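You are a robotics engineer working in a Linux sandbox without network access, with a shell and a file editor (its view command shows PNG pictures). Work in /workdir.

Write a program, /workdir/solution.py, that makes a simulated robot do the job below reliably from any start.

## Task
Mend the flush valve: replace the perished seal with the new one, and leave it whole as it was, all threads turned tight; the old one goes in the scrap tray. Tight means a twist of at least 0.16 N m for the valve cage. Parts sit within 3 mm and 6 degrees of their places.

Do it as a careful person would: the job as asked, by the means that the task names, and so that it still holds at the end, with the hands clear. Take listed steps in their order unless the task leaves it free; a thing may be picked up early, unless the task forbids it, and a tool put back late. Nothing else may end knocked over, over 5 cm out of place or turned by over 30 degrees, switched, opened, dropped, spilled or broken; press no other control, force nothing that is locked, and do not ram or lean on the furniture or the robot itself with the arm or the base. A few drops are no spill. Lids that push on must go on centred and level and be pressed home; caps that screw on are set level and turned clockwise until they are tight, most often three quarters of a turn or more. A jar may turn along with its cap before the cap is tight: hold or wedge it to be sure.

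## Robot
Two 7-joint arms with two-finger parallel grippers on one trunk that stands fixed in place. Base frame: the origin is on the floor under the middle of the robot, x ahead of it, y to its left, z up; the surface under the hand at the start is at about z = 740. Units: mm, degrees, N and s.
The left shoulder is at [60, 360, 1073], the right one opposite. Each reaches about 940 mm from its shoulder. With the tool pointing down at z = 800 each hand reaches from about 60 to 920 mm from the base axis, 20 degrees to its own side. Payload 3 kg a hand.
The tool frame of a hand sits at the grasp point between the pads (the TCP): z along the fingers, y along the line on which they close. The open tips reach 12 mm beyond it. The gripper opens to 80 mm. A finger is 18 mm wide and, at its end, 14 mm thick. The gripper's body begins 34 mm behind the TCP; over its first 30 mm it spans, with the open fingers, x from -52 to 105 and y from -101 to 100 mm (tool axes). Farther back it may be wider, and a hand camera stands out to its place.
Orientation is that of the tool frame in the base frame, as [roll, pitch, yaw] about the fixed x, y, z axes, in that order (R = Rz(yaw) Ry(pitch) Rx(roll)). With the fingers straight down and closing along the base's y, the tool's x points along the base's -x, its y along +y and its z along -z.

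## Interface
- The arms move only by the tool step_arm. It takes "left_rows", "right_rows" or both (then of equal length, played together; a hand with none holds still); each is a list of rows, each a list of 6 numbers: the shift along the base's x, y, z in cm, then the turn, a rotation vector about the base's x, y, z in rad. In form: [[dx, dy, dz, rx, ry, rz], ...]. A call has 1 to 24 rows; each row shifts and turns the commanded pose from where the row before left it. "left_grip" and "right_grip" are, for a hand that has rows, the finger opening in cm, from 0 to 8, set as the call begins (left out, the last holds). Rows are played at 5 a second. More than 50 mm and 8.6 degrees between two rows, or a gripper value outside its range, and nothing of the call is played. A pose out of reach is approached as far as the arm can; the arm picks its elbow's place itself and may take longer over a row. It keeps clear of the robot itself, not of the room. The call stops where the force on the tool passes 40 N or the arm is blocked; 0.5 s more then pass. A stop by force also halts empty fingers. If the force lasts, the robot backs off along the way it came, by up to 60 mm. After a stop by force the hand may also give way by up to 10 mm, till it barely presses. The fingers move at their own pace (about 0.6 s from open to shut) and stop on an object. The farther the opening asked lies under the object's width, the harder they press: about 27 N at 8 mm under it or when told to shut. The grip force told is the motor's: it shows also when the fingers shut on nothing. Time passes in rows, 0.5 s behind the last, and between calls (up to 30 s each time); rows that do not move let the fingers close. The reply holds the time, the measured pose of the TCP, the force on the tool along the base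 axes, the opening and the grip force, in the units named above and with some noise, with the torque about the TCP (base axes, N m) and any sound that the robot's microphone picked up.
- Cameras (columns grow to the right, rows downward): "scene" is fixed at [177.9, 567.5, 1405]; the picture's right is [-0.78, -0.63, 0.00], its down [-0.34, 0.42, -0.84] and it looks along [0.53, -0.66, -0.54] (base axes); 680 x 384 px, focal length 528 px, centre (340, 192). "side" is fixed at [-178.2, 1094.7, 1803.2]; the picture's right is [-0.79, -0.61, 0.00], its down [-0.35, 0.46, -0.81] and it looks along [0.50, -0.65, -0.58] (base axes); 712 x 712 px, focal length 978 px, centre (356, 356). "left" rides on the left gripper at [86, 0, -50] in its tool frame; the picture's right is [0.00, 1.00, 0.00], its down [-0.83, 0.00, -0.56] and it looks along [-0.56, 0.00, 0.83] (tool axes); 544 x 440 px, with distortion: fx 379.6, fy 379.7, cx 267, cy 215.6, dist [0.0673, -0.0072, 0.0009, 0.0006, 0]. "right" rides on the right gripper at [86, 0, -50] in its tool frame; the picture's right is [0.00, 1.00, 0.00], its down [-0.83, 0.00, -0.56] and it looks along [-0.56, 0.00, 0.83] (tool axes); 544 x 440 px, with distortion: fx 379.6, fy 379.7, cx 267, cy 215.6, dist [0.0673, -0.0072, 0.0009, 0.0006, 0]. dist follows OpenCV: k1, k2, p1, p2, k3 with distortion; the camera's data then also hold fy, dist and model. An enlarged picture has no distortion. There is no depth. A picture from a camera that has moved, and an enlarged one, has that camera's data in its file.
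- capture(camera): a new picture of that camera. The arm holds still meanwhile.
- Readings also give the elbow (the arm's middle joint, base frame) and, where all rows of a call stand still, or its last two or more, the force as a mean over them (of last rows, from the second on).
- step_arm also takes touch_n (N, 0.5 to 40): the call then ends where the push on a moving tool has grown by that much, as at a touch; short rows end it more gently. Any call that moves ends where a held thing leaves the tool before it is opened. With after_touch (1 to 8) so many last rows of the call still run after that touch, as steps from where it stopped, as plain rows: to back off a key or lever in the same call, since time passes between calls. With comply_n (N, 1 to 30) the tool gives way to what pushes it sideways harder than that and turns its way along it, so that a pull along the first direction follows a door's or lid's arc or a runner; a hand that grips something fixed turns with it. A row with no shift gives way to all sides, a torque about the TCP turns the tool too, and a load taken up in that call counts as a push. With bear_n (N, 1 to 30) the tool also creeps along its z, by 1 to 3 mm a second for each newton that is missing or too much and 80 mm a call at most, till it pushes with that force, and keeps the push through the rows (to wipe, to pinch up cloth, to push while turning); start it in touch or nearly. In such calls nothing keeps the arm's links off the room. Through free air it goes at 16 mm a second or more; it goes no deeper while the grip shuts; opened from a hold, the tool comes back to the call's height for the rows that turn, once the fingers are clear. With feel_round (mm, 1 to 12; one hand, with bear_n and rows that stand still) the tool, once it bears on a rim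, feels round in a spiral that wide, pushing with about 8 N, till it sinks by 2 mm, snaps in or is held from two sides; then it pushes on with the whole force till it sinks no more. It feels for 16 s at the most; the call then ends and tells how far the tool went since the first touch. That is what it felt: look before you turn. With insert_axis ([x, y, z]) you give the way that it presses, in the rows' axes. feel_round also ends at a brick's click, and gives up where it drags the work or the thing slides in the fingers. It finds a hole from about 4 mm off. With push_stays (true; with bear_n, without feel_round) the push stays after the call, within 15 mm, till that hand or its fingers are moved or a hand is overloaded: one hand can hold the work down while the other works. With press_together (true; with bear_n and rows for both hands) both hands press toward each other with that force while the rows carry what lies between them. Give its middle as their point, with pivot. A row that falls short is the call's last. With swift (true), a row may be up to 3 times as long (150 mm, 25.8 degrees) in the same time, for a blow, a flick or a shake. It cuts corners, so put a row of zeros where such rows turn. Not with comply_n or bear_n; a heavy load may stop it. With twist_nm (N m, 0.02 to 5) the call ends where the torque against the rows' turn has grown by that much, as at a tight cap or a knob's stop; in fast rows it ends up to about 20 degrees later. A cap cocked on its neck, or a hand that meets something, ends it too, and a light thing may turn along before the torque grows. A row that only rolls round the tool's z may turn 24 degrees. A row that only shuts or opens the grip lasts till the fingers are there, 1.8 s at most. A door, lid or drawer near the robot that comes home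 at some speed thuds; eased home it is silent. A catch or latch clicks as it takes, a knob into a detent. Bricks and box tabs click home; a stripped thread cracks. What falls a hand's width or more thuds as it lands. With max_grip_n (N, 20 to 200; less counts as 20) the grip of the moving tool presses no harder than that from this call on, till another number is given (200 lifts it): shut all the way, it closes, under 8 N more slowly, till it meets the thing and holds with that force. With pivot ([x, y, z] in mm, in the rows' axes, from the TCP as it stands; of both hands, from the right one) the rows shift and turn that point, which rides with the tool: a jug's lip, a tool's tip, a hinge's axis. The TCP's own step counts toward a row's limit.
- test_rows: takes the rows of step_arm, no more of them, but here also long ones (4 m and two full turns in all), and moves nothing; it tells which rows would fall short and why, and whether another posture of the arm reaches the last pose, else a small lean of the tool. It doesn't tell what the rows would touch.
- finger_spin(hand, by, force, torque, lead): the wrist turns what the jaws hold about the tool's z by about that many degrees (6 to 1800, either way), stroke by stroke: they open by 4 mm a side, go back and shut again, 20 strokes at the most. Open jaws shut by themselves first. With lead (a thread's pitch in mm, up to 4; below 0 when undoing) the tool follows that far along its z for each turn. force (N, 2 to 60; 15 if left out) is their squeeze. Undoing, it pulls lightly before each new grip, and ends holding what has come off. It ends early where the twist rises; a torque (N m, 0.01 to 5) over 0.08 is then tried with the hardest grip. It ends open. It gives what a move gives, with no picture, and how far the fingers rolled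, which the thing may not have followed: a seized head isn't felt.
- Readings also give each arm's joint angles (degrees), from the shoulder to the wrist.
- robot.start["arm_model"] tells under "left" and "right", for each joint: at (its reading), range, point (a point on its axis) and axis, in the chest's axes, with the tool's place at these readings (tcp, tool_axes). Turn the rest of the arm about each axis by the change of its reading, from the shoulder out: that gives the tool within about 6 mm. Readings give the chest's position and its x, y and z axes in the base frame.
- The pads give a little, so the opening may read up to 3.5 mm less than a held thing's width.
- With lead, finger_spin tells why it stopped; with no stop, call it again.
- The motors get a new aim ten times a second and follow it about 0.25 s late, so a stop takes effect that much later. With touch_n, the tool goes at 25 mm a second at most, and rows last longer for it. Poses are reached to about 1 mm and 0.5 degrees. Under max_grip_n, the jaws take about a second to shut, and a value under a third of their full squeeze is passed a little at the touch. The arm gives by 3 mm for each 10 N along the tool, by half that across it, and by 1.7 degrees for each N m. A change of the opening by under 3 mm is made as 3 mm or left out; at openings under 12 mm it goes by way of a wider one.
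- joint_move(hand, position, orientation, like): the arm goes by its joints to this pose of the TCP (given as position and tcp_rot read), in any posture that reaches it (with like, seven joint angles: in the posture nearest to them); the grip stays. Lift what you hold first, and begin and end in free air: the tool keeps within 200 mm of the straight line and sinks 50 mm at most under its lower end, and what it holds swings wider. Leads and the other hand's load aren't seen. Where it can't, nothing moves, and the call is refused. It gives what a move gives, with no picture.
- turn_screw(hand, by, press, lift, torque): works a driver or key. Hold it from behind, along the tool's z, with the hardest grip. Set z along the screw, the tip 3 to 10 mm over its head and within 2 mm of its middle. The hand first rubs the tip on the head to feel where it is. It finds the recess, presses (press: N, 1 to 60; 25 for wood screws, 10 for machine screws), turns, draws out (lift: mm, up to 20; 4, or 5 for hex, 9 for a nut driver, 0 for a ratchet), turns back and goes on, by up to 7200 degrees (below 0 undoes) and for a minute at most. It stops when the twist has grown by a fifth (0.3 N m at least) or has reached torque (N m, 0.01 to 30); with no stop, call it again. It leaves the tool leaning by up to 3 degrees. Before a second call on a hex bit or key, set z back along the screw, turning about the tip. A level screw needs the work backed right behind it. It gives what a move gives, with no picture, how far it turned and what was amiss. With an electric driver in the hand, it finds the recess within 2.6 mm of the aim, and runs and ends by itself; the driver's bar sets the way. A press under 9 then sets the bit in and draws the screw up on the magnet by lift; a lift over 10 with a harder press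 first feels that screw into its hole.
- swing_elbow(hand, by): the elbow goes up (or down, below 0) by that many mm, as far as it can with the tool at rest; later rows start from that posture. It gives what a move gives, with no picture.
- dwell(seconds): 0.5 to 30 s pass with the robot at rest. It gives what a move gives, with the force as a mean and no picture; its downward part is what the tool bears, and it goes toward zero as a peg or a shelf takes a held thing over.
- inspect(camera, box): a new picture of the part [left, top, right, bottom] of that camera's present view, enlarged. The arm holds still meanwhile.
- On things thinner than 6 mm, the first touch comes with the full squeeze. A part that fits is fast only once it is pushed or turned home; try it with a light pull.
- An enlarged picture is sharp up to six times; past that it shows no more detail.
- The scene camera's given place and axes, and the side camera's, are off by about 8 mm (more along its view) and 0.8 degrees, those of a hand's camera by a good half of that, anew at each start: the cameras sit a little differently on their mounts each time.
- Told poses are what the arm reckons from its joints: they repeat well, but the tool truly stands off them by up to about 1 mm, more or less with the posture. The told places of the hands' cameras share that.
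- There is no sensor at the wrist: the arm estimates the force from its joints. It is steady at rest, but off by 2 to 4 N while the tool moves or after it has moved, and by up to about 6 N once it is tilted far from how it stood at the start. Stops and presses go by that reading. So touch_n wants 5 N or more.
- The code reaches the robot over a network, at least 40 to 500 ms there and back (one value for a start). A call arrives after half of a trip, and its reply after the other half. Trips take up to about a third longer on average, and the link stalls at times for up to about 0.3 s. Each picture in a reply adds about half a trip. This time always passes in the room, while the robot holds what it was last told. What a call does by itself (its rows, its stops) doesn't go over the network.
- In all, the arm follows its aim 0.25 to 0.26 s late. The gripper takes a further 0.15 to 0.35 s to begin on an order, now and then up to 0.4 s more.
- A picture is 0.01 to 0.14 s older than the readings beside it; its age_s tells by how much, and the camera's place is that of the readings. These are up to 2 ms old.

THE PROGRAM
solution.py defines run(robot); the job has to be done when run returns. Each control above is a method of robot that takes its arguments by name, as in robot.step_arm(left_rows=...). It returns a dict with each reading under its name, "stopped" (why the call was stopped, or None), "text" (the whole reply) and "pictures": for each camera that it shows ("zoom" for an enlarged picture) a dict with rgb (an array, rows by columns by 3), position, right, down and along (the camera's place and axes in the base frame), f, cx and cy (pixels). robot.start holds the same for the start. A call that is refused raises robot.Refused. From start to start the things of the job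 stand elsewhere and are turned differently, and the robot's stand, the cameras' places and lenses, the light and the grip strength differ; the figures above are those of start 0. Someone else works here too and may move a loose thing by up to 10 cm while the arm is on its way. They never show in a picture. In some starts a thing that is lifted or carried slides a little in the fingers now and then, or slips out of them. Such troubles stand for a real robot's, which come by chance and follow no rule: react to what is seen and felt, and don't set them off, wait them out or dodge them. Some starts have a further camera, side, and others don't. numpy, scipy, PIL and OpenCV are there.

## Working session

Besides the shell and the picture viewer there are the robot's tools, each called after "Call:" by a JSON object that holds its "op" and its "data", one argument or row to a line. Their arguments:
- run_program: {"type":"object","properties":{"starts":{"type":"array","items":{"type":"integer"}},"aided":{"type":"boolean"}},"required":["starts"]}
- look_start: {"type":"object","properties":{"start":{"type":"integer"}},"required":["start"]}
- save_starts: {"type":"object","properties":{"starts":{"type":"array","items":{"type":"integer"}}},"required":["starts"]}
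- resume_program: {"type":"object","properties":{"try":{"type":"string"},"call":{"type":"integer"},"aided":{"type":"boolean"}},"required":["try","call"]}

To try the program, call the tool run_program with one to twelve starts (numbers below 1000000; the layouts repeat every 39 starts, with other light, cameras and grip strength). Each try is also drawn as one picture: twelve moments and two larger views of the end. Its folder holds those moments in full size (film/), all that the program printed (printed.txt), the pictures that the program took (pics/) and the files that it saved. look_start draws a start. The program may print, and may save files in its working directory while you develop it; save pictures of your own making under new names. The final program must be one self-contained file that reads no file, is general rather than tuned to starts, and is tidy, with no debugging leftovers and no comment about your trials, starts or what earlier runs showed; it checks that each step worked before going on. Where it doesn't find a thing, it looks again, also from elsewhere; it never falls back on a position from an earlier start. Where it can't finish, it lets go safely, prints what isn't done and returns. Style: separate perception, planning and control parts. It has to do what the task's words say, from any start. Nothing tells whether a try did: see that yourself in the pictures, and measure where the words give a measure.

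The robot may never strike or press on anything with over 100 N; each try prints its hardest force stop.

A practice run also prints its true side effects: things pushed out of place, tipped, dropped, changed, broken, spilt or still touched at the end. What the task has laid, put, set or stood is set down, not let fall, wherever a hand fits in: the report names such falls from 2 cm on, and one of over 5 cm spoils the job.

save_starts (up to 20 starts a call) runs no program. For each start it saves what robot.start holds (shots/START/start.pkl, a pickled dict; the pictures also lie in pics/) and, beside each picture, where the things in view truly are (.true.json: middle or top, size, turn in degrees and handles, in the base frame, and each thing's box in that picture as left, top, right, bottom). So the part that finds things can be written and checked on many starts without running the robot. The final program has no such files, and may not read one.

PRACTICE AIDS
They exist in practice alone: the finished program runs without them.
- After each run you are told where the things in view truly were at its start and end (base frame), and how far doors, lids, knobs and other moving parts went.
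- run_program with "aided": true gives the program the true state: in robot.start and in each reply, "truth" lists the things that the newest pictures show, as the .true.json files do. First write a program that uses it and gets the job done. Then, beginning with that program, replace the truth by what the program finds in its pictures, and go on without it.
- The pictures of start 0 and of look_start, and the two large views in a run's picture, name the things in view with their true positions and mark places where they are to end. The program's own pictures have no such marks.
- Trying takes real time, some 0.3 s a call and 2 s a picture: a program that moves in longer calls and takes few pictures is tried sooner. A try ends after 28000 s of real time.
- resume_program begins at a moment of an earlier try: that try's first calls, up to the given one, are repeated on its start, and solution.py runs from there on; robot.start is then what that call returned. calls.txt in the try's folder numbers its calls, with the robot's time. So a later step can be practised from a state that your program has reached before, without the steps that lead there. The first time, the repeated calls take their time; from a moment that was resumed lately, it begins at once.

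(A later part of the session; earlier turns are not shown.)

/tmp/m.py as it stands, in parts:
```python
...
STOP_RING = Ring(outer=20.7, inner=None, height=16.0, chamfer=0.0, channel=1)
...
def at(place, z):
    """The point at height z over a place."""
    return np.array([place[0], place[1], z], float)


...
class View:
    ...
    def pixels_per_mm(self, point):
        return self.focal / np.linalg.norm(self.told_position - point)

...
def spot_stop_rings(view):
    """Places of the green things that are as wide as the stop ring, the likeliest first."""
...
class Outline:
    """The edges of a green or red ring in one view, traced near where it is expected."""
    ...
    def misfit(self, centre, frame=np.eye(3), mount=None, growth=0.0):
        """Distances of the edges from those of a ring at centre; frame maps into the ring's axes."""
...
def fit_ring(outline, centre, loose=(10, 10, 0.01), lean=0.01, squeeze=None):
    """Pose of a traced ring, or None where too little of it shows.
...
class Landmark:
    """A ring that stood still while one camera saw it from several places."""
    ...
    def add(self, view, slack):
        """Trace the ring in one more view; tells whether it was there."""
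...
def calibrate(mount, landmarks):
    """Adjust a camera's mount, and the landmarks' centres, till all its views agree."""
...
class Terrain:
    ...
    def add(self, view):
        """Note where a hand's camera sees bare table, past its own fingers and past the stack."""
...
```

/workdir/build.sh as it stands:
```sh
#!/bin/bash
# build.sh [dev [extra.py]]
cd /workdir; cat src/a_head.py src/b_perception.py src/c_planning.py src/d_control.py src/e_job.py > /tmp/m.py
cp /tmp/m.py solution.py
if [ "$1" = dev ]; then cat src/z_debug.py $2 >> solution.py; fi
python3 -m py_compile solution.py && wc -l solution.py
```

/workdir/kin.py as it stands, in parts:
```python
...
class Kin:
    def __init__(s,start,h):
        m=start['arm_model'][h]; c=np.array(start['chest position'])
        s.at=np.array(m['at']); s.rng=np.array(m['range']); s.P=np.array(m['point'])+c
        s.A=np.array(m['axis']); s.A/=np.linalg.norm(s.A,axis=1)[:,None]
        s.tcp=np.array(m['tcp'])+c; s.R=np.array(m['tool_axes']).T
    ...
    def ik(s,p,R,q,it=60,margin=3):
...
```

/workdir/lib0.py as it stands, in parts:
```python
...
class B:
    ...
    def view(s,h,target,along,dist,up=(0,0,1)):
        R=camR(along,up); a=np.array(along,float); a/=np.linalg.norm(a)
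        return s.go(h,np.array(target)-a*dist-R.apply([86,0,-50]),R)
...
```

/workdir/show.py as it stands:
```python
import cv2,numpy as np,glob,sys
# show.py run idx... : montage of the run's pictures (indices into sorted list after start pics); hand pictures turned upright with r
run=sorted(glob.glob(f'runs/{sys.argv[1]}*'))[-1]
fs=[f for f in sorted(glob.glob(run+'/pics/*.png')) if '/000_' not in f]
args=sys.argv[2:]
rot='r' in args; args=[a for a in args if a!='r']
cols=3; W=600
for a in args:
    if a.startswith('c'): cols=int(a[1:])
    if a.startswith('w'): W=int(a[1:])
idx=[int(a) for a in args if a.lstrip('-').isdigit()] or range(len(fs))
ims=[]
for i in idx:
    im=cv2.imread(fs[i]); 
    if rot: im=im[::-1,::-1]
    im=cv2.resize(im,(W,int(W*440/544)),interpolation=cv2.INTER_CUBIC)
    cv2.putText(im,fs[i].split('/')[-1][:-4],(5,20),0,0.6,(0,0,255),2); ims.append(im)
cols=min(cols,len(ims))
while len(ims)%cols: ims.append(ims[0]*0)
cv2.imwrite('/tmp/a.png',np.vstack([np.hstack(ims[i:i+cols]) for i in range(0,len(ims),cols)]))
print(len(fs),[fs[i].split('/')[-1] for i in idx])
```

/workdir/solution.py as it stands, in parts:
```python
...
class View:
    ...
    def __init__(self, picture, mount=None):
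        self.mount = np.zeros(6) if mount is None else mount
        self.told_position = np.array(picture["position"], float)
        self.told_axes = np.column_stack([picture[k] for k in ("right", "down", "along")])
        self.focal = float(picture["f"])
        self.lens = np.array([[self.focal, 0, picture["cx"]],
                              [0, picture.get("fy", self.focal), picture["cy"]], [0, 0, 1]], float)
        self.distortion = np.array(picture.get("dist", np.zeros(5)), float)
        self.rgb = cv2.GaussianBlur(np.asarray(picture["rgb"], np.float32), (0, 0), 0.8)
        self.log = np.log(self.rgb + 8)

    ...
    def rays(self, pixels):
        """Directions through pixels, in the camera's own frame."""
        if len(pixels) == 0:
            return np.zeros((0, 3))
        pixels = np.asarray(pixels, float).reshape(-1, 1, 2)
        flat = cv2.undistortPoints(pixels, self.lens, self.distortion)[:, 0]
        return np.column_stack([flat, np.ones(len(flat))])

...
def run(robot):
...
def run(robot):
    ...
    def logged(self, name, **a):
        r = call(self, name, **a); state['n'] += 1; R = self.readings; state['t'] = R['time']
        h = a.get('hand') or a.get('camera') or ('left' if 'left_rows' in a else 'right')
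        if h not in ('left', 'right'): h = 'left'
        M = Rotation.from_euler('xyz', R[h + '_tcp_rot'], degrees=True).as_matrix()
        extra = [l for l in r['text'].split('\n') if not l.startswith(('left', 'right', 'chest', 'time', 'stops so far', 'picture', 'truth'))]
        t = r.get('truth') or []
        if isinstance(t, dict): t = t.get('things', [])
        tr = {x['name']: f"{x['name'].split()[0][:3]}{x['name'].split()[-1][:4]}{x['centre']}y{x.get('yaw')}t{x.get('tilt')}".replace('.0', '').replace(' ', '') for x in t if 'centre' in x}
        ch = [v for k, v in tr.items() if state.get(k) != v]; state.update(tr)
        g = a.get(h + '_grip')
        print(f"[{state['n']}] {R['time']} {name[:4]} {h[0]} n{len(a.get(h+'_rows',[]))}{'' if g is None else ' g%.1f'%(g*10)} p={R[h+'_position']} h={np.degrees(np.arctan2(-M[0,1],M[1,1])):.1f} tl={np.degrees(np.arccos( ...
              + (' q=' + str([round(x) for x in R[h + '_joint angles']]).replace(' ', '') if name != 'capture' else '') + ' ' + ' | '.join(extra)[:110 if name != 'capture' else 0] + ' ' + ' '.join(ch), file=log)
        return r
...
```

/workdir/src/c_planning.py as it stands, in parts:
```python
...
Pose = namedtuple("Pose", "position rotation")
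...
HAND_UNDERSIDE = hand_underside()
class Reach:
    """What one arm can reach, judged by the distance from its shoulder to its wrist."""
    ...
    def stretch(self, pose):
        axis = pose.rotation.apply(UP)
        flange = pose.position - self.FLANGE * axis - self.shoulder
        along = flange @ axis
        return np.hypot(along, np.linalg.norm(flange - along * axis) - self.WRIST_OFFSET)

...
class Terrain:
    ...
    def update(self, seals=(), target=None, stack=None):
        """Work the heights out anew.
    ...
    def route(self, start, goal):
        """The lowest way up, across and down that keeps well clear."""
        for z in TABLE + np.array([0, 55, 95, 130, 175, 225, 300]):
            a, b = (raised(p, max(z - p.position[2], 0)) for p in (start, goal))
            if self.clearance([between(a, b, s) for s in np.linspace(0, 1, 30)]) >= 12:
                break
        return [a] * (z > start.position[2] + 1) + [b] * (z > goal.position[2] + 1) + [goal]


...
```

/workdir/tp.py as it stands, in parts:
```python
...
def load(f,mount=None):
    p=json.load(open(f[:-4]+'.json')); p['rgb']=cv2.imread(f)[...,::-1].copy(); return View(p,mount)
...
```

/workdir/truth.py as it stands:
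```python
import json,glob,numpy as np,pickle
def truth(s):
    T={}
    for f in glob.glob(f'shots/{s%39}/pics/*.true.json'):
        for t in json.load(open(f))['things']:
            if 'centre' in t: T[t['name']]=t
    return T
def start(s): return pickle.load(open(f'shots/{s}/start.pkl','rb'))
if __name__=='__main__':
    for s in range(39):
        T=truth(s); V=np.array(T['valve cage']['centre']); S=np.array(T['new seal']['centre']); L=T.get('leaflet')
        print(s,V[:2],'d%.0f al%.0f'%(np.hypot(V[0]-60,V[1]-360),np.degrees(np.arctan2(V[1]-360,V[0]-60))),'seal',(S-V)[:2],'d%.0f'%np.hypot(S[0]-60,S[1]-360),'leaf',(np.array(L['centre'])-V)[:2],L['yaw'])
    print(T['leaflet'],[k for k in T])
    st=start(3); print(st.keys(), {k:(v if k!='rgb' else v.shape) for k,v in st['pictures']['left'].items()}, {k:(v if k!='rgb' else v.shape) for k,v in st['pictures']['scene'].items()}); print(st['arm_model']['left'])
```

```bash
cd /workdir && cat > tr.py <<'E'
import sys,glob; from tp import *
import m as M
np.set_printoptions(precision=2,suppress=True,linewidth=220)
rf=M.robust_fit; last=[None]
def spy(r,s,sc):
    x=rf(r,s,sc); last[0]=(x,np.sum(r(x)**2)); return x
M.robust_fit=spy
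for s in map(int,sys.argv[1:]):
    fs=[f for f in sorted(glob.glob(f'runs/017_start{s}/pics/*_left.png')) if '/000_' not in f]
    V=np.array(truth(s)['stop ring']['centre'],float); mount=np.zeros(6)
    vs=[load(f,mount) for f in fs]
    m=Landmark(STOP_RING,spot_stop_rings(vs[1])[0])
    for v in vs[:2]: m.add(v,22)
    calibrate(mount,[m])
    for v in vs[2:5]: m.add(v,12)
    calibrate(mount,[m]); x,c=last[0]; print(s,'f%.0f'%vs[0].focal,mount[:3],np.degrees(mount[3:]),m.centre-V,'growth %.2f cost %.1f'%(x[9],c), ['%.2f'%np.percentile(np.abs(o.misfit(m.centre,growth=x[9])),70) for o in m.outlines])
    o=Outline(vs[-1],STOP_RING,m.centre,14); r=STOP_RING._replace(outer=STOP_RING.outer+x[9]); o.ring=r; f=fit_ring(o,at(m.centre,874),loose=(.4,.4,20)); print('      side',f.centre-V)
E
python3 tr.py 0 6 7 12 13 18 21 23 24 26 29 33; python3 show.py 017_start7 r 2 6 c2 w800
```

```text
0 f380 [ 1.54 -2.28  6.65] [ 0.42  0.47 -0.43] [-0.15  0.2   0.73] growth -0.22 cost 168.3 ['0.47', '0.38', '0.21', '0.25', '0.22']
      side [-0.8   1.51 -1.14]
6 f380 [ 2.12  4.82 -0.8 ] [-0.17  0.36 -0.59] [-0.49 -0.54 -0.31] growth -0.15 cost 62.0 ['0.34', '0.21', '0.14', '0.18', '0.14']
      side [-1.07 -0.66 -0.35]
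7 f380 [ 2.64 -1.09  5.1 ] [-0.1   0.25  0.3 ] [ 1.25 -0.08 -1.63] growth -0.53 cost 83.1 ['0.41', '0.41', '0.13', '0.15', '0.17']
      side [-1.03 -1.74 -5.19]
12 f380 [ 2.69 -1.43  0.49] [-0.09  0.36  0.42] [ 0.16 -0.06  0.91] growth -0.06 cost 2874.2 ['0.30', '0.21', '0.22', '0.33', '0.20']
      side [-0.39  0.94 -0.36]
13 f380 [2.95 0.56 6.24] [-0.06  0.25  0.61] [ 0.01 -0.25  0.24] growth 0.01 cost 48.1 ['0.25', '0.26', '0.14', '0.15', '0.12']
      side [-0.32  0.53 -0.82]
18 f380 [-2.88  0.17 -4.13] [-0.07  0.38  0.12] [-0.21 -0.19  0.56] growth -0.16 cost 111.0 ['0.34', '0.27', '0.27', '0.22', '0.18']
      side [-0.54  0.64 -0.63]
21 f380 [-2.69  0.33 -1.99] [ 0.18  0.01 -0.2 ] [ 0.19 -1.36  2.27] growth -0.06 cost 116.0 ['0.40', '0.27', '0.21', '0.28', '0.22']
      side [-1.33  1.26  0.41]
23 f380 [-2.97  2.9  -2.3 ] [-0.28 -0.01  0.05] [0.55 0.22 0.03] growth 0.03 cost 51.3 ['0.28', '0.19', '0.16', '0.12', '0.16']
      side [ 0.1  -0.34 -0.87]
24 f380 [1.44 2.58 5.09] [-0.08  0.39  0.3 ] [ 0.07 -0.18  0.2 ] growth -0.05 cost 70.1 ['0.25', '0.21', '0.21', '0.27', '0.19']
      side [-0.37  0.56 -0.94]
26 f380 [-1.18  3.88 -2.66] [ 0.1  -0.36  0.09] [ 0.18 -0.32 -0.05] growth -0.09 cost 66.2 ['0.27', '0.27', '0.16', '0.16', '0.15']
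      side [-0.39  0.29 -0.87]
29 f380 [-4.49 -1.23 -4.46] [-0.15  0.25 -0.07] [-0.01  0.3   0.34] growth -0.07 cost 47.2 ['0.22', '0.15', '0.12', '0.17', '0.10']
      side [-0.9   0.8  -1.05]
33 f380 [-1.24  3.73 -0.75] [ 0.04  0.38 -0.33] [ 0.39 -0.12  0.99] growth -0.17 cost 93.6 ['0.29', '0.30', '0.17', '0.28', '0.18']
      side [ 0.26  1.35 -0.74]
7 ['010_left.png', '025_left.png']
```

```bash
cd /workdir && cat > tr.py <<'E'
import sys,glob; from tp import *
import m as M
np.set_printoptions(precision=1,suppress=True,linewidth=220)
rf=M.robust_fit; last=[None]
def spy(r,s,sc):
    x=rf(r,s,sc); last[0]=(x,np.sum(np.log1p(r(x)**2))); return x
M.robust_fit=spy
for s in map(int,sys.argv[1:]):
    fs=[f for f in sorted(glob.glob(f'runs/017_start{s}/pics/*_left.png')) if '/000_' not in f]
    V=np.array(truth(s)['stop ring']['centre'],float); mount=np.zeros(6)
    vs=[load(f,mount) for f in fs]; out=str(s)
    for gs,zs,side in ((0.3,.7,0),(0.03,.7,0),(0.03,.3,0),(0.03,.3,1)):
        mount[:]=0
        m=Landmark(STOP_RING,spot_stop_rings(vs[1])[0]); m.spread[3]=gs; m.spread[2]=zs
        for v in vs[:2]: m.add(v,22)
        calibrate(mount,[m])
        for v in vs[2:5]+vs[-1:]*side: m.add(v,12)
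        calibrate(mount,[m]); x,c=last[0]
        o=Outline(vs[-1],STOP_RING,m.centre,14); f=fit_ring(o,at(m.centre,874),loose=(.4,.4,20))
        out+=f' | {mount[2]:.1f} {m.centre-V} g{x[9]:.2f} c{c:.0f} s{f.centre-V}'
    print(out)
E
python3 tr.py 0 6 7 12 13 18 21 23 24 26 29 33
```

```text
0 | 6.6 [-0.2  0.2  0.7] g-0.22 c107 s[-0.4  0.6 -1.6] | 6.2 [-0.2  0.2  0.1] g-0.04 c109 s[-0.4  0.7 -0.9] | 6.3 [-0.2  0.2  0. ] g-0.04 c109 s[-0.4  0.7 -0.9] | 7.0 [-0.2  0.2 -0.8] g-0.06 c126 s[-0.  -0.  -0.9]
6 | -0.8 [-0.5 -0.5 -0.3] g-0.15 c44 s[-0.7 -1.2 -0.6] | -1.1 [-0.5 -0.5 -0.8] g-0.02 c45 s[-0.8 -1.  -0.1] | -1.6 [-0.5 -0.5 -0.1] g-0.03 c45 s[-1.1 -0.6 -0.2] | -1.0 [-0.6 -0.6 -0.3] g-0.10 c65 s[-0.5 -0.9 -0.4]
7 | 5.1 [ 1.3 -0.1 -1.6] g-0.53 c59 s[ 0.  -4.1 -6.4] | 5.1 [ 1.3 -0.1 -1.9] g-0.48 c63 s[ 0.1 -4.3 -6.3] | 4.6 [ 1.1  0.  -0.5] g-0.59 c64 s[-0.3 -3.3 -6.6] | 3.1 [ 0.9 -0.5 -3. ] g-0.01 c279 s[ 0.9 -2.3 -3.9]
12 | 0.5 [ 0.2 -0.1  0.9] g-0.06 c85 s[-0.2  0.7 -0.5] | 0.4 [ 0.2 -0.1  0.7] g-0.01 c85 s[-0.2  0.7 -0.3] | 0.8 [ 0.2 -0.1  0.1] g-0.00 c85 s[ 0.1  0.3 -0.3] | 1.2 [ 0.3 -0.1 -0.3] g-0.01 c94 s[ 0.3 -0.1 -0.3]
13 | 6.2 [ 0.  -0.2  0.2] g0.01 c35 s[-0.3  0.6 -0.8] | 6.3 [ 0.  -0.2  0.3] g0.00 c35 s[-0.3  0.6 -0.8] | 6.4 [ 0.  -0.2  0.1] g0.00 c35 s[-0.2  0.4 -0.8] | 7.0 [ 0.  -0.2 -0.7] g0.01 c45 s[ 0.1 -0.2 -0.8]
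18 | -4.1 [-0.2 -0.2  0.6] g-0.16 c80 s[-0.2  0.  -0.9] | -4.6 [-0.2 -0.2  0.2] g-0.02 c81 s[-0.3  0.2 -0.4] | -4.5 [-0.2 -0.2  0. ] g-0.02 c81 s[-0.2  0.1 -0.4] | -4.1 [-0.2 -0.2 -0.4] g-0.03 c98 s[-0.1 -0.2 -0.4]
21 | -2.0 [ 0.2 -1.4  2.3] g-0.06 c78 s[-1.2  1.   0.3] | -1.6 [ 0.2 -1.4  1.4] g-0.00 c78 s[-0.8  0.5  0.5] | -0.7 [ 0.2 -1.4  0.2] g0.00 c79 s[-0.1 -0.5  0.5] | -0.2 [ 0.2 -1.3  0. ] g-0.02 c92 s[ 0.1 -1.   0.2]
23 | -2.3 [0.6 0.2 0. ] g0.03 c37 s[ 0.1 -0.2 -0.8] | -2.2 [0.5 0.2 0.1] g0.00 c37 s[ 0.1 -0.3 -0.9] | -2.2 [0.5 0.2 0. ] g0.00 c37 s[ 0.1 -0.3 -0.9] | -2.1 [ 0.4  0.2 -0.4] g0.01 c57 s[ 0.5 -0.3 -0.7]
24 | 5.1 [ 0.1 -0.2  0.2] g-0.05 c55 s[-0.3  0.4 -1. ] | 5.0 [ 0.1 -0.2  0.1] g-0.01 c56 s[-0.3  0.4 -0.9] | 5.0 [ 0.1 -0.2  0. ] g-0.01 c56 s[-0.3  0.4 -0.9] | 5.6 [ 0.  -0.2 -0.8] g-0.00 c62 s[ 0.  -0.2 -0.8]
26 | -2.7 [ 0.2 -0.3 -0.1] g-0.09 c42 s[-0.2 -0.  -1. ] | -2.9 [ 0.2 -0.3 -0.2] g-0.01 c42 s[-0.3  0.1 -0.7] | -3.1 [ 0.2 -0.3 -0.1] g-0.01 c42 s[-0.4  0.2 -0.8] | -2.4 [ 0.2 -0.3 -0.8] g-0.02 c57 s[ 0.1 -0.3 -0.8]
29 | -4.5 [-0.   0.3  0.3] g-0.07 c30 s[-0.8  0.5 -1.2] | -4.7 [0.  0.3 0.2] g-0.01 c31 s[-0.8  0.6 -1. ] | -4.6 [0.  0.3 0. ] g-0.01 c31 s[-0.7  0.5 -1. ] | -3.9 [-0.1  0.2 -0.8] g-0.01 c48 s[-0.1  0.1 -0.9]
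33 | -0.7 [ 0.4 -0.1  1. ] g-0.17 c72 s[ 0.5  0.6 -1.1] | -1.1 [ 0.4 -0.1  0.4] g-0.03 c73 s[ 0.5  0.6 -0.6] | -0.8 [ 0.4 -0.1  0.1] g-0.03 c73 s[ 0.7  0.4 -0.5] | -0.4 [ 0.5 -0.1 -0.5] g-0.02 c85 s[ 0.6 -0.2 -0.5]
```

View /tmp/a.png

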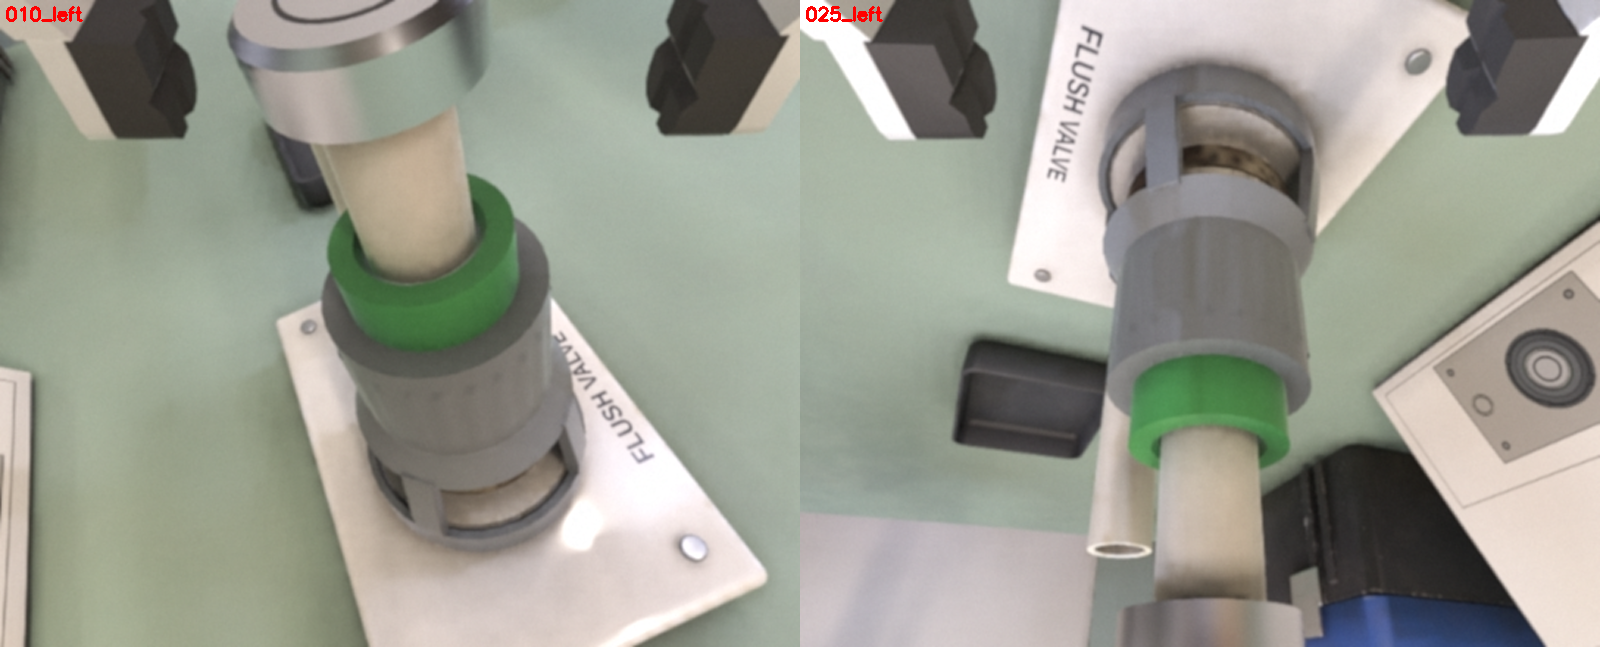

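```bash
cd /workdir && python3 - <<'E'
from truth import *
import collections
c=collections.Counter()
for s in range(39):
    T=truth(s); st=start(s); p=st['pictures']['left']
    c[tuple((n,tuple(T[n]['size'])) for n in ('stop ring','valve cage','new seal','lift tube'))]+=1
    if s in (0,6,7,12,13,21,5,8): print(s,p['f'],p['fy'],p['cx'],p['cy'],p['dist'],T['stop ring'])
print(c)
E
cat runs/017_start7/pics/010_left.json; cat runs/017_start7/pics/025_left.json
```

```text
0 379.6 379.7 267.0 215.6 [ 0.0673 -0.0072  0.0009  0.0006  0.    ] {'name': 'stop ring', 'centre': [710.0, -20.0, 874.0], 'size': [42.0, 40.0, 16.0], 'yaw': -90.0, 'tilt': 0, 'foot_top_z': [866.0, 882.0], 'box': [-14, 168, 39, 222]}
5 379.6 379.7 267.0 215.6 [ 0.0673 -0.0072  0.0009  0.0006  0.    ] {'name': 'stop ring', 'centre': [760.0, -20.0, 874.0], 'size': [42.0, 40.0, 16.0], 'yaw': -90.0, 'tilt': 0, 'foot_top_z': [866.0, 882.0], 'box': [-14, 214, 13, 264]}
6 379.6 379.7 267.0 215.6 [ 0.0673 -0.0072  0.0009  0.0006  0.    ] {'name': 'stop ring', 'centre': [710.0, 80.0, 874.0], 'size': [42.0, 40.0, 16.0], 'yaw': -90.0, 'tilt': 0, 'foot_top_z': [866.0, 882.0], 'box': [92, 246, 139, 286]}
7 379.6 379.7 267.0 215.6 [ 0.0673 -0.0072  0.0009  0.0006  0.    ] {'name': 'stop ring', 'centre': [760.0, -70.0, 874.0], 'size': [42.0, 40.0, 16.0], 'yaw': -90.0, 'tilt': 0, 'foot_top_z': [866.0, 882.0], 'box': [-15, 254, 8, 297]}
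8 379.6 379.7 267.0 215.6 [ 0.0673 -0.0072  0.0009  0.0006  0.    ] {'name': 'stop ring', 'centre': [710.0, 30.0, 874.0], 'size': [42.0, 40.0, 16.0], 'yaw': -90.0, 'tilt': 0, 'foot_top_z': [866.0, 882.0], 'box': [33, 316, 82, 339]}
12 379.6 379.7 267.0 215.6 [ 0.0673 -0.0072  0.0009  0.0006  0.    ] {'name': 'stop ring', 'centre': [810.0, 130.0, 874.0], 'size': [42.0, 40.0, 16.0], 'yaw': -90.0, 'tilt': 0, 'foot_top_z': [866.0, 882.0], 'box': [12, 318, 60, 354]}
13 379.6 379.7 267.0 215.6 [ 0.0673 -0.0072  0.0009  0.0006  0.    ] {'name': 'stop ring', 'centre': [760.0, 80.0, 874.0], 'size': [42.0, 40.0, 16.0], 'yaw': -90.0, 'tilt': 0, 'foot_top_z': [866.0, 882.0], 'box': [55, 212, 113, 261]}
21 379.6 379.7 267.0 215.6 [ 0.0673 -0.0072  0.0009  0.0006  0.    ] {'name': 'stop ring', 'centre': [660.0, 130.0, 874.0], 'size': [42.0, 40.0, 16.0], 'yaw': -90.0, 'tilt': 0, 'foot_top_z': [866.0, 882.0], 'box': [13, 129, 71, 178]}
Counter({(('stop ring', (42.0, 40.0, 16.0)), ('valve cage', (77.0, 77.0, 94.0)), ('new seal', (56.0, 56.0, 9.0)), ('lift tube', (54.0, 53.0, 127.0))): 39})
{"position": [776.1, 21.3, 967.5], "right": [0.9116, -0.354, 0.209], "down": [-0.4069, -0.7056, 0.5801], "along": [-0.0579, -0.6139, -0.7873], "f": 379.6, "cx": 267.0, "cy": 215.6, "fy": 379.7, "dist": [0.0673, -0.0072, 0.0009, 0.0006, 0], "model": "radial", "age_s": 0.113}{"position": [705.5, 58.0, 934.0], "right": [-0.9171, -0.3986, -0.0026], "down": [-0.2222, 0.5164, -0.827], "along": [0.3311, -0.7579, -0.5622], "f": 379.6, "cx": 267.0, "cy": 215.6, "fy": 379.7, "dist": [0.0673, -0.0072, 0.0009, 0.0006, 0], "model": "radial", "age_s": 0.142}
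```

```bash
cd /workdir && cat > tr.py <<'E'
import sys,glob; from tp import *
import m as M
np.set_printoptions(precision=1,suppress=True,linewidth=220)
def cal(outs,c0,gs,fs,zs=.5):
    spread=np.r_[[3.5]*3,np.radians([.3]*3),10,10,zs,gs,fs]
    base=[(o.outer.copy()) for o in outs]
    def res(x):
        p=[0.5*x/spread]
        for o,b in zip(outs,base):
            o.outer=b/[1+x[10],1+x[10],1]
            e=o.misfit(c0+x[6:9],mount=x[:6],growth=x[9]); e=e*o.view.pixels_per_mm(c0)
            p.append(np.sign(e)*np.sqrt(np.log1p(4*e*e))/2*np.sqrt(30/len(e))); o.outer=b
        return np.concatenate(p)
    r=least_squares(res,np.zeros(11),x_scale=spread); return r.x,2*r.cost
for s in map(int,sys.argv[1:]):
    fs=[f for f in sorted(glob.glob(f'runs/017_start{s}/pics/*_left.png')) if '/000_' not in f]
    V=np.array(truth(s)['stop ring']['centre'],float); mount=np.zeros(6)
    vs=[load(f,mount) for f in fs]; out=str(s)
    m=Landmark(STOP_RING,spot_stop_rings(vs[1])[0])
    for v in vs[:2]: m.add(v,22)
    calibrate(mount,[m])
    for v in vs[2:5]+vs[-1:]: m.add(v,12)
    for gs,f,n in ((0.5,1e-5,6),(1e-3,0.02,6),(1e-3,0.02,5),(.5,0.02,6)):
        x,c=cal(m.outlines[:n],V,gs,f)
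        out+=f' | {x[2]:.1f} {x[6:9]} g{x[9]:.2f} f{100*x[10]:.1f} c{c:.0f}'
    print(out)
E
python3 tr.py 0 6 7 12 13 18 21 23 24 26 29 33
```

```text
0 | 6.8 [-0.2  0.2 -0.7] g0.04 f-0.0 c35 | 7.2 [-0.2  0.2 -0.8] g0.00 f-0.1 c35 | 6.3 [-0.1  0.2  0.2] g0.00 f0.0 c29 | 6.9 [-0.2  0.2 -0.8] g0.04 f-0.0 c35
6 | -0.4 [-0.6 -0.6 -0.4] g-0.15 f0.0 c24 | -1.9 [-0.6 -0.6 -0.3] g-0.00 f0.4 c24 | -2.1 [-0.5 -0.6 -0.1] g-0.00 f0.3 c18 | -1.0 [-0.6 -0.6 -0.4] g-0.12 f0.3 c24
7 | 4.7 [ 1.4 -0.2 -2.8] g-0.23 f0.0 c63 | 1.7 [ 1.3 -0.2 -2.6] g-0.00 f1.2 c62 | -1.1 [ 1.   0.  -0.4] g-0.00 f1.9 c24 | 2.9 [ 1.3 -0.2 -2.7] g-0.14 f0.9 c62
12 | 1.2 [ 0.2 -0.2 -0.2] g0.03 f-0.0 c28 | 2.1 [ 0.3 -0.1 -0.3] g-0.00 f-0.5 c28 | 1.7 [ 0.2 -0.2  0.1] g-0.00 f-0.4 c24 | 2.3 [ 0.3 -0.1 -0.3] g-0.02 f-0.5 c28
13 | 6.5 [ 0.1 -0.2 -0.6] g0.12 f-0.0 c20 | 8.0 [ 0.1 -0.2 -0.8] g0.00 f-0.6 c19 | 7.2 [ 0.  -0.2  0. ] g0.00 f-0.5 c16 | 7.6 [ 0.1 -0.2 -0.7] g0.05 f-0.5 c19
18 | -4.0 [-0.1 -0.2 -0.4] g0.04 f-0.0 c29 | -2.5 [-0.1 -0.2 -0.4] g-0.00 f-0.8 c28 | -3.0 [-0.1 -0.2 -0.1] g-0.00 f-0.7 c24 | -2.3 [-0.1 -0.2 -0.5] g-0.03 f-0.9 c28
21 | -0.0 [ 0.2 -1.4 -0. ] g0.01 f-0.0 c31 | 1.2 [ 0.2 -1.4 -0. ] g-0.00 f-0.9 c30 | 1.0 [ 0.2 -1.4  0.1] g0.00 f-1.0 c24 | 1.4 [ 0.2 -1.4 -0. ] g-0.02 f-0.9 c30
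23 | -2.4 [ 0.5  0.2 -0.3] g0.09 f-0.0 c22 | -1.2 [ 0.5  0.2 -0.5] g0.00 f-0.4 c22 | -1.3 [ 0.6  0.2 -0.1] g0.00 f-0.5 c15 | -1.8 [ 0.5  0.2 -0.4] g0.07 f-0.3 c22
24 | 5.2 [ 0.1 -0.2 -0.7] g0.08 f-0.0 c25 | 6.2 [ 0.1 -0.2 -0.8] g0.00 f-0.3 c25 | 5.5 [ 0.2 -0.2  0. ] g0.00 f-0.4 c22 | 5.8 [ 0.1 -0.2 -0.7] g0.06 f-0.3 c25
26 | -2.1 [ 0.2 -0.3 -0.8] g-0.02 f-0.0 c22 | -1.8 [ 0.2 -0.4 -0.8] g-0.00 f-0.3 c21 | -2.3 [ 0.2 -0.3 -0.2] g-0.00 f-0.4 c16 | -1.2 [ 0.2 -0.3 -0.9] g-0.07 f-0.4 c21
29 | -3.7 [-0.1  0.1 -0.8] g-0.02 f-0.0 c20 | -3.8 [-0.1  0.1 -0.8] g-0.00 f-0.1 c20 | -4.1 [ 0.   0.3 -0. ] g-0.00 f-0.2 c13 | -3.5 [-0.1  0.1 -0.8] g-0.03 f-0.1 c20
33 | -0.5 [ 0.5 -0.1 -0.4] g0.02 f-0.0 c28 | 0.3 [ 0.5 -0.1 -0.5] g-0.00 f-0.4 c28 | -0.3 [ 0.4 -0.2  0.1] g-0.00 f-0.3 c24 | 0.6 [ 0.5 -0.1 -0.5] g-0.04 f-0.5 c28
```

```bash
cd /workdir && for s in 0 6 7 12 13 18 21 23 24 26 29 33; do echo "$s $(cat runs/017_start$s/pics/0[0-9][1-9]_left.json runs/017_start$s/pics/0[1-9]0_left.json 2>/dev/null| grep -o '"age_s": [0-9.]*' | cut -c10- | tr '\n' ' ')"; done; head -12 runs/017_start7/calls.txt | cut -c1-150; echo; head -12 runs/017_start13/calls.txt | cut -c1-150
```

```text
0 0.036 0.04 0.022 0.046 0.029 0.045 0.034 
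6 0.017 0.044 0.042 0.027 0.043 0.041 0.03 
7 0.133 0.118 0.118 0.13 0.142 0.113 0.135 
12 0.014 0.018 0.035 0.021 0.019 0.039 0.046 
13 0.113 0.103 0.104 0.093 0.092 0.104 0.109 
18 0.037 0.031 0.033 0.041 0.027 0.048 0.043 
21 0.033 0.045 0.038 0.031 0.024 0.036 0.056 0.048 0.03 
23 0.022 0.019 0.048 0.033 0.043 0.02 0.046 
24 0.107 0.113 0.099 0.114 0.12 0.108 0.111 
26 0.036 0.049 0.044 0.031 0.035 0.024 0.028 
29 0.093 0.087 0.084 0.096 0.098 0.1 0.095 
33 0.044 0.024 0.043 0.042 0.02 0.016 0.022 
1 2.1 s step_arm
2 2.9 s step_arm
3 3.1 s capture
4 5.4 s step_arm
5 6.2 s step_arm
6 6.4 s capture
7 8.5 s step_arm
8 9.9 s step_arm
9 10.1 s capture
10 12.4 s step_arm
11 12.5 s capture
12 14.8 s step_arm

1 1.5 s step_arm
2 2.5 s step_arm
3 2.9 s capture
4 5.4 s step_arm
5 6.4 s step_arm
6 6.7 s capture
7 8.9 s step_arm
8 10.5 s step_arm
9 10.9 s capture
10 13.5 s step_arm
11 13.8 s capture
12 16.4 s step_arm
```

```bash
cd /workdir && python3 - <<'E'
from truth import *
for s in (0,12,18,21,26): T=truth(s); print([ (k,T[k]['centre'],T[k]['size'],T[k]['yaw'],T[k].get('tilt')) for k in T if 'leaf' in k or 'box' in k])
import cv2
im=cv2.imread('runs/017_start7/pics/020_left.png')[...,::-1]; print(im[100,300],im[215,267])
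E
cat > mock.py <<'E'
"""Offline stand-in for the robot: perfect moves, simple renderer, crude contacts. mock.py [-e EVENT] starts..."""
import sys,os,time,io,contextlib,importlib.util
import numpy as np,cv2
from scipy.spatial.transform import Rotation as Ro
from truth import truth,start
from kin import Kin
spec=importlib.util.spec_from_file_location('sol','/workdir/solution.py'); S=importlib.util.module_from_spec(spec); spec.loader.exec_module(S)
U=np.array([0,0,1.])
class Refused(Exception): pass
class Mock:
    Refused=Refused
    def __init__(m,s,events=()):
        m.s=s; m.rng=np.random.default_rng(s); st=start(s%39); T=truth(s); m.events=list(events); m.notes=[]
        m.V=np.r_[T['stop ring']['centre'][:2],740.]; m.leaf=T.get('leaflet')
        m.seal={'new':np.r_[T['new seal']['centre'][:2],744.5],'old':m.V+60.5*U}; m.tray=m.V+[-25,-270,0]
        m.thread=0.; m.stack=None; m.t=0; m.n=0; m.moment=0; m.stackslid=0
        m.p={h:np.array(st[h+'_position'],float) for h in('left','right')}; m.R={h:Ro.from_euler('xyz',st[h+'_tcp_rot'],degrees=True) for h in m.p}
        m.w={h:80. for h in m.p}; m.held={h:None for h in m.p}; m.off={}
        m.kin={h:Kin(st,h) for h in m.p}; m.reach={h:S.Reach(np.add(st['chest position'],st['arm_model'][h]['point'][0])) for h in m.p}
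        m.mount={h:np.r_[m.rng.normal(0,[2.5,2.5,4]),np.radians(m.rng.normal(0,.3,3))] for h in m.p}
        m.cam=st['pictures']['left']; K=np.array([[m.cam['f'],0,m.cam['cx']],[0,m.cam['fy'],m.cam['cy']],[0,0,1]])
        px=np.stack(np.meshgrid(np.arange(544.),np.arange(440.)),-1).reshape(-1,1,2); f=cv2.undistortPoints(px,K,np.array(m.cam['dist']))[:,0]
        m.rays=np.c_[f,np.ones(len(f))].astype(np.float32)
        m.start=dict(st); m.start['pictures']=dict(st['pictures'],left=m.render('left'),right=m.render('right'))
    def note(m,x):
        if not m.notes or m.notes[-1][1]!=x: m.notes.append((m.n,x))
    def solids(m):
        V=m.V; L=[('box',V+[-58,-116,0],V+[58,62,31],(225,215,210)),('cyl',V+23.5*U,34,0,47,(215,208,200)),('cyl',V+28*U,28,0,56,(215,208,200)),('cyl',V+31.5*U,18.5,12,63,(215,208,200)),('cyl',V+[0,-80,73.5],11,0,147,(200,192,185))]
        t=m.tray
        L+=[('box',t+a,t+b,(45,43,46)) for a,b in(([-50,-65,0],[50,65,4]),([-50,-65,0],[-47,65,25]),([47,-65,0],[50,65,25]),([-50,-65,0],[50,-62,25]),([-50,62,0],[50,65,25]))]
        L+=[('box',V+[200,-560,0],V+[400,-220,170],(40,60,130))]
        if m.stack is None: foot=V+(32+min(m.thread,540)/90)*U; tube=V+53*U
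        else: tube=m.stack; foot=tube-35*U; foot[2]=max(foot[2],778 if np.hypot(*(tube-V)[:2])<20 else 740)
        L+=[('cyl',foot+4*U,38.5,34,8,(110,108,110),'stack'),('cyl',foot+45*U,31,0,10,(115,112,112),'stack'),('cyl',foot+70*U,27.5,0,48,(115,112,112),'stack'),('cyl',foot+102*U,20.7,13,16,(55,135,60),'stack'),('cyl',tube+70*U,12.5,0,114,(215,200,185),'stack'),('cyl',tube+133.5*U,20,0,13,(150,150,155),'stack')]
        for k,c in(('new',(205,50,40)),('old',(105,82,60))):
            A=np.eye(3)
            for h in m.p:
                if m.held[h]==k: y=m.R[h].apply([0,1,0]); A=A+np.outer(y,y)*(55.8/(m.w[h]+.3)-1)
            L.append(('cyl',m.seal[k],27.9,19,9,c,k,A))
        return L
    def render(m,h):
        R=m.R[h].as_matrix(); ax=R@np.array([[0,1,0],[-.83,0,-.56],[-.56,0,.83]]).T; ax/=np.linalg.norm(ax,axis=0); pos=m.p[h]+R@[86,0,-50]
        o=(pos+ax@m.mount[h][:3]); d=m.rays@(ax@Ro.from_rotvec(m.mount[h][3:]).as_matrix()).T.astype(np.float32)
        with np.errstate(all='ignore'):
            t=(740-o[2])/d[:,2]; t[t<0]=1e9; P=o+d*t[:,None]; on=(P[:,0]>m.V[0]-400)&(P[:,0]<m.V[0]+450)&(abs(P[:,1])<800)
            col=np.where(on[:,None],np.float32([140,160,135]),np.float32([130,125,130])); t[~on]=1e9
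            def put(tt,ok,c,idx=slice(None)):
                ok=ok&(tt>0)&(tt<t[idx]); i=np.arange(len(t))[idx][ok]; t[i]=tt[ok]; col[i]=c
            if m.leaf:
                c=np.array(m.leaf['centre'],float); a=np.radians(m.leaf['yaw']); e1=np.array([np.cos(a),np.sin(a),0]); b=np.cross(U,e1); e2=b*.5+U*.866; n=np.cross(e1,e2)
                tt=((c-o)@n)/(d@n); Q=o+d*tt[:,None]-c; put(tt,(abs(Q@e1)<215)&(abs(Q@e2)<152),(225,212,200)); m.leafax=(c,e1,e2,n)
            for s in m.solids():
                if s[0]=='box':
                    a,b=(s[1]-o)/d,(s[2]-o)/d; t0=np.minimum(a,b).max(1); put(t0,t0<np.maximum(a,b).min(1),s[3])
                else:
                    c,R0,r0,H,k=s[1:6]; A=s[7] if len(s)>7 else np.eye(3); oo=A@(o-c); v=c-o
                    idx=np.nonzero((d@v)**2>(v@v-R0**2-H*H/4-100)*(d*d).sum(1))[0]; dd=d[idx]@A.T
                    for z in(H/2,-H/2):
                        tt=(z-oo[2])/dd[:,2]; rr=np.hypot(oo[0]+dd[:,0]*tt,oo[1]+dd[:,1]*tt); put(tt,(rr<R0)&(rr>=r0),k,idx)
                    for r,sg,hh in((R0,-1,H/2),(r0,1,H/2-.75)):
                        a=(dd[:,:2]**2).sum(1); b=dd[:,:2]@oo[:2]; tt=(-b+sg*np.sqrt(b*b-a*(oo[:2]@oo[:2]-r*r)))/a; put(tt,abs(oo[2]+dd[:,2]*tt)<hh,np.array(k)*.85,idx)
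        im=col.reshape(440,544,3); g=int(m.w[h]/2*3.9); im[345:,max(267-g-75,0):267-g]=50; im[345:,267+g:267+g+75]=50
        im=np.clip(cv2.GaussianBlur(im,(0,0),.7)+m.rng.normal(0,2,im.shape),0,255).astype(np.uint8)
        if os.environ.get('PICS'): cv2.imwrite(f'/tmp/mock/{m.s}_{m.n:03d}_{h}.png',im[::-1,::-1,::-1])
        return dict(m.cam,rgb=im,position=pos,right=ax[:,0],down=ax[:,1],along=ax[:,2])
    def reply(m,stopped=None,**k):
        m.n+=1; r={'time':round(m.t,1),'stopped':stopped,'text':stopped or '','pictures':{},**k}
        for h in m.p:
            import warnings
            with warnings.catch_warnings():
                warnings.simplefilter('ignore'); e=m.R[h].as_euler('xyz',degrees=True)
            r.update({h+'_position':m.p[h].round(1).tolist(),h+'_tcp_rot':e.tolist(),h+'_force':[0,0,0],h+'_moment':[0,0,m.moment],h+'_width':round(m.w[h],1),h+'_grasp_force':27 if m.held[h] else 0,h+'_joint angles':[0]*7})
        return r
    def capture(m,camera): m.t+=.3; return m.reply(pictures={camera:m.render(camera)})
    def dwell(m,seconds): m.t+=seconds; return m.reply()
    def joint_move(m,hand,position,orientation,like):
        R=Ro.from_euler('xyz',orientation,degrees=True)
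        if m.kin[hand].ik(np.array(position),R.as_matrix(),like) is None: m.note('IK?')
        m.p[hand],m.R[hand]=np.array(position),R; m.t+=3.5; m.collide(hand); return m.reply()
    def settle(m,k):
        c=m.seal[k]; d=c-m.V; e=c-m.tray
        z=800.5 if np.hypot(*d[:2])<2 else 810 if np.hypot(*d[:2])<30 else 775.5 if -58<d[0]<58 and -116<d[1]<62 else 748.5 if abs(e[0])<50 and abs(e[1])<65 else 744.5
        if c[2]-z>15: m.note(f'{k} fell {c[2]-z:.0f}')
        m.seal[k]=m.V+60.5*U if z==800.5 else np.r_[c[:2],z]
    def setgrip(m,h,w):
        k=m.held[h]
        if k:
            if k in m.seal and w>56: m.held[h]=None; m.settle(k)
            elif k=='cage' and w>56: m.held[h]=None; m.moment=0
            elif k=='tube' and w>26:
                m.held[h]=None
                if np.hypot(*(m.stack-m.V)[:2])<3 and m.stack[2]<815: m.stack=None
                else: m.note('STACK DROPPED')
            else:
                if k in m.seal: m.w[h]=w
                return
        m.w[h]=w; d=m.p[h]-m.V
        if m.stack is None and np.hypot(*d[:2])<8 and 95<d[2]<120 and w<55: m.held[h]='cage'; m.w[h]=54.7
        elif m.stack is None and np.hypot(*d[:2])<8 and 150<d[2]<175 and w<25: m.held[h]='tube'; m.w[h]=24.5; m.stack=m.V+53*U; m.off[h]=m.stack-m.p[h]
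        else:
            for k,c in m.seal.items():
                l=m.R[h].inv().apply(c-m.p[h])
                if w<55 and abs(l[0])<9 and abs(l[1])<8 and 3<l[2]<15:
                    l[1]=0; m.held[h]=k; m.off[h]=l; m.w[h]=55.2 if np.hypot(*(c-m.V)[:2])<3 else w; m.asked=w
    def collide(m,h):
        P=m.p[h]+m.R[h].apply(S.HAND_UNDERSIDE*np.where(S.HAND_UNDERSIDE[:,2:]>-31,[1,1,1],1)+np.where(S.HAND_UNDERSIDE[:,2:]>-31,np.sign(S.HAND_UNDERSIDE[:,1:2])*[0,(m.w[h]-69)/2+1,0],0))
        if P[:,2].min()<739: m.note(f'{h} in table')
        for s in m.solids():
            if s[0]=='box': hit=np.all((P>s[1])&(P<s[2]),axis=1)
            else:
                if len(s)>6 and (s[6]==m.held[h] or s[6]=='stack' and m.held[h] in('cage','tube')): continue
                hit=(np.hypot(*(P-s[1])[:,:2].T)<s[2]-.5)&(abs(P[:,2]-s[1][2])<s[4]/2)
            if hit.any(): m.note(f'{h} HITS {s[0]}{(s[1]-m.V).round()}')
        if m.leaf:
            c,e1,e2,n=m.leafax; Q=P-c; k=(abs(Q@e1)<215)&(abs(Q@e2)<152)
            if k.any() and (Q[k]@n).min()<3 and (Q[k]@n).max()>-30: m.note(f'{h} HITS leaflet')
        o='left' if h=='right' else 'right'; Q=m.p[o]+m.R[o].apply(S.HAND_UNDERSIDE[::5])
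        if np.linalg.norm(P[::5,None]-Q,axis=2).min()<15: m.note('HANDS MEET')
    def happen(m,h):
        for e in list(m.events):
            kind,k=e.split(':')[:2]; arg=[float(x) for x in e.split(':')[2:]]
            if kind=='move' and m.held[h] is None and k in m.seal and m.seal[k][2]<750 and np.linalg.norm(m.p[h]-m.seal[k])<arg[0]: m.seal[k]=m.seal[k]+[*arg[1:],0]
            elif kind=='move' and k=='tray' and m.held[h]=='old' and h=='right': m.tray=m.tray+[*arg[1:],0]
            elif kind=='drop' and m.held[h]==k and m.seal[k][2]>arg[0] and (len(arg)<2 or h=='right'): m.held[h]=None; m.settle(k)
            elif kind=='slide' and m.held[h]==k=='tube' and m.stack[2]>840: m.off[h]=m.off[h]-arg[0]*U
            else: continue
            m.events.remove(e); m.note('event '+e)
    def step_arm(m,left_rows=None,right_rows=None,left_grip=None,right_grip=None,touch_n=None,twist_nm=None,**k):
        h='left' if left_rows else 'right'; rows=np.array(left_rows or right_rows)*[10,10,10,1,1,1]; g=left_grip if h=='left' else right_grip
        if not 1<=len(rows)<=24 or np.linalg.norm(rows[:,:3],axis=1).max()>50 or np.linalg.norm(rows[:,3:],axis=1).max()>np.radians(8.6) or g is not None and not 0<=g<=8: raise Refused('bad rows')
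        if g is not None: m.setgrip(h,g*10)
        m.t+=.8
        for r in np.repeat(rows/4,4,axis=0):
            m.t+=.05; p,R=m.p[h]+r[:3],Ro.from_rotvec(r[3:])*m.R[h]; k=m.held[h]
            if m.reach[h].stretch(S.Pose(p,R))>max(712,m.reach[h].stretch(S.Pose(m.p[h],m.R[h]))): m.note(f'{h} out of reach'); break
            if k=='cage':
                m.thread=min(m.thread+np.degrees(r[5]),560)
                if m.thread<540: p[2]=m.p[h][2]
                if m.thread<0:
                    m.thread=0; m.moment=.6
                    if twist_nm: return m.reply('twist')
            if k=='tube':
                c=p+m.off[h]
                if m.thread<540 and c[2]>813: return m.reply('touch')
                if np.hypot(*(c-m.V)[:2])<20 and c[2]<792.5 and r[2]<0: return m.reply('touch')
                m.stack=c
            if k in m.seal:
                c=p+R.apply(m.off[h]); d=np.hypot(*(c-m.V)[:2])
                if d<30 and r[2]<0 and c[2]<(806 if d>1.5 else 800.4): return m.reply('touch')
                m.seal[k]=c; m.w[h]=55.2 if d<2 and c[2]<805.5 else min(m.w[h],m.asked)
            m.p[h],m.R[h]=p,R; m.collide(h); m.happen(h)
        return m.reply()
def one(a):
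    s,ev=a; os.makedirs(f'/tmp/mock/{s}',exist_ok=True); os.chdir('/workdir'); m=Mock(s,ev); os.chdir(f'/tmp/mock/{s}'); o=io.StringIO(); t=time.process_time()
    with contextlib.redirect_stdout(o): S.run(m)
    ok=m.stack is None and m.thread==0 and np.linalg.norm(m.seal['new']-m.V-60.5*U)<1 and np.linalg.norm(m.seal['old']-m.tray)<30
    seen={}
    for n,x in m.notes: seen.setdefault(x,[]).append(n)
    return f"{s} {'OK' if ok else 'FAIL'} {m.n}c {m.t:.0f}s {'' if o.getvalue().strip()=='The valve is mended.' else o.getvalue().strip()[-330:]} "+'; '.join(f'{x}@{n[0]}' for x,n in seen.items())
if __name__=='__main__':
    a=sys.argv[1:]; ev=[x for x in a if ':' in x]; ss=[int(x) for x in a if ':' not in x] or range(39)
    from multiprocessing import Pool
    cv2.setNumThreads(1)
    with Pool(os.cpu_count()) as P:
        for r in P.imap(one,[(s,ev) for s in ss]): print(r,flush=True)
E
nproc
sed -i 's/return \[a\] \* (z > start.position\[2\] + 1) + \[b\] \* (z > goal.position\[2\] + 1) + \[goal\]/return [pose for pose, end in ((a, start), (b, goal)) if z > end.position[2] + 1] + [goal]/' src/c_planning.py
./build.sh dev; mkdir -p /tmp/mock; export OMP_NUM_THREADS=1 OPENBLAS_NUM_THREADS=1; time PICS=1 python3 mock.py 0 21
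```

```text
[]
[]
[('leaflet', [866.0, 43.0, 873.0], [420.0, 193.0, 265.0], -74.0, 0)]
[]
[]
[172 182 166] [144 149 135]
2
1307 solution.py
0 FAIL 440c 636s The seals could not be swapped: the new seal does not go on its seat.
Not done: replace the seal. 
21 FAIL 167c 324s The seals could not be swapped: the left hand cannot get at the seal.
Not done: replace the seal. 
real	0m50.516s
user	1m5.890s
sys	0m2.141s
```

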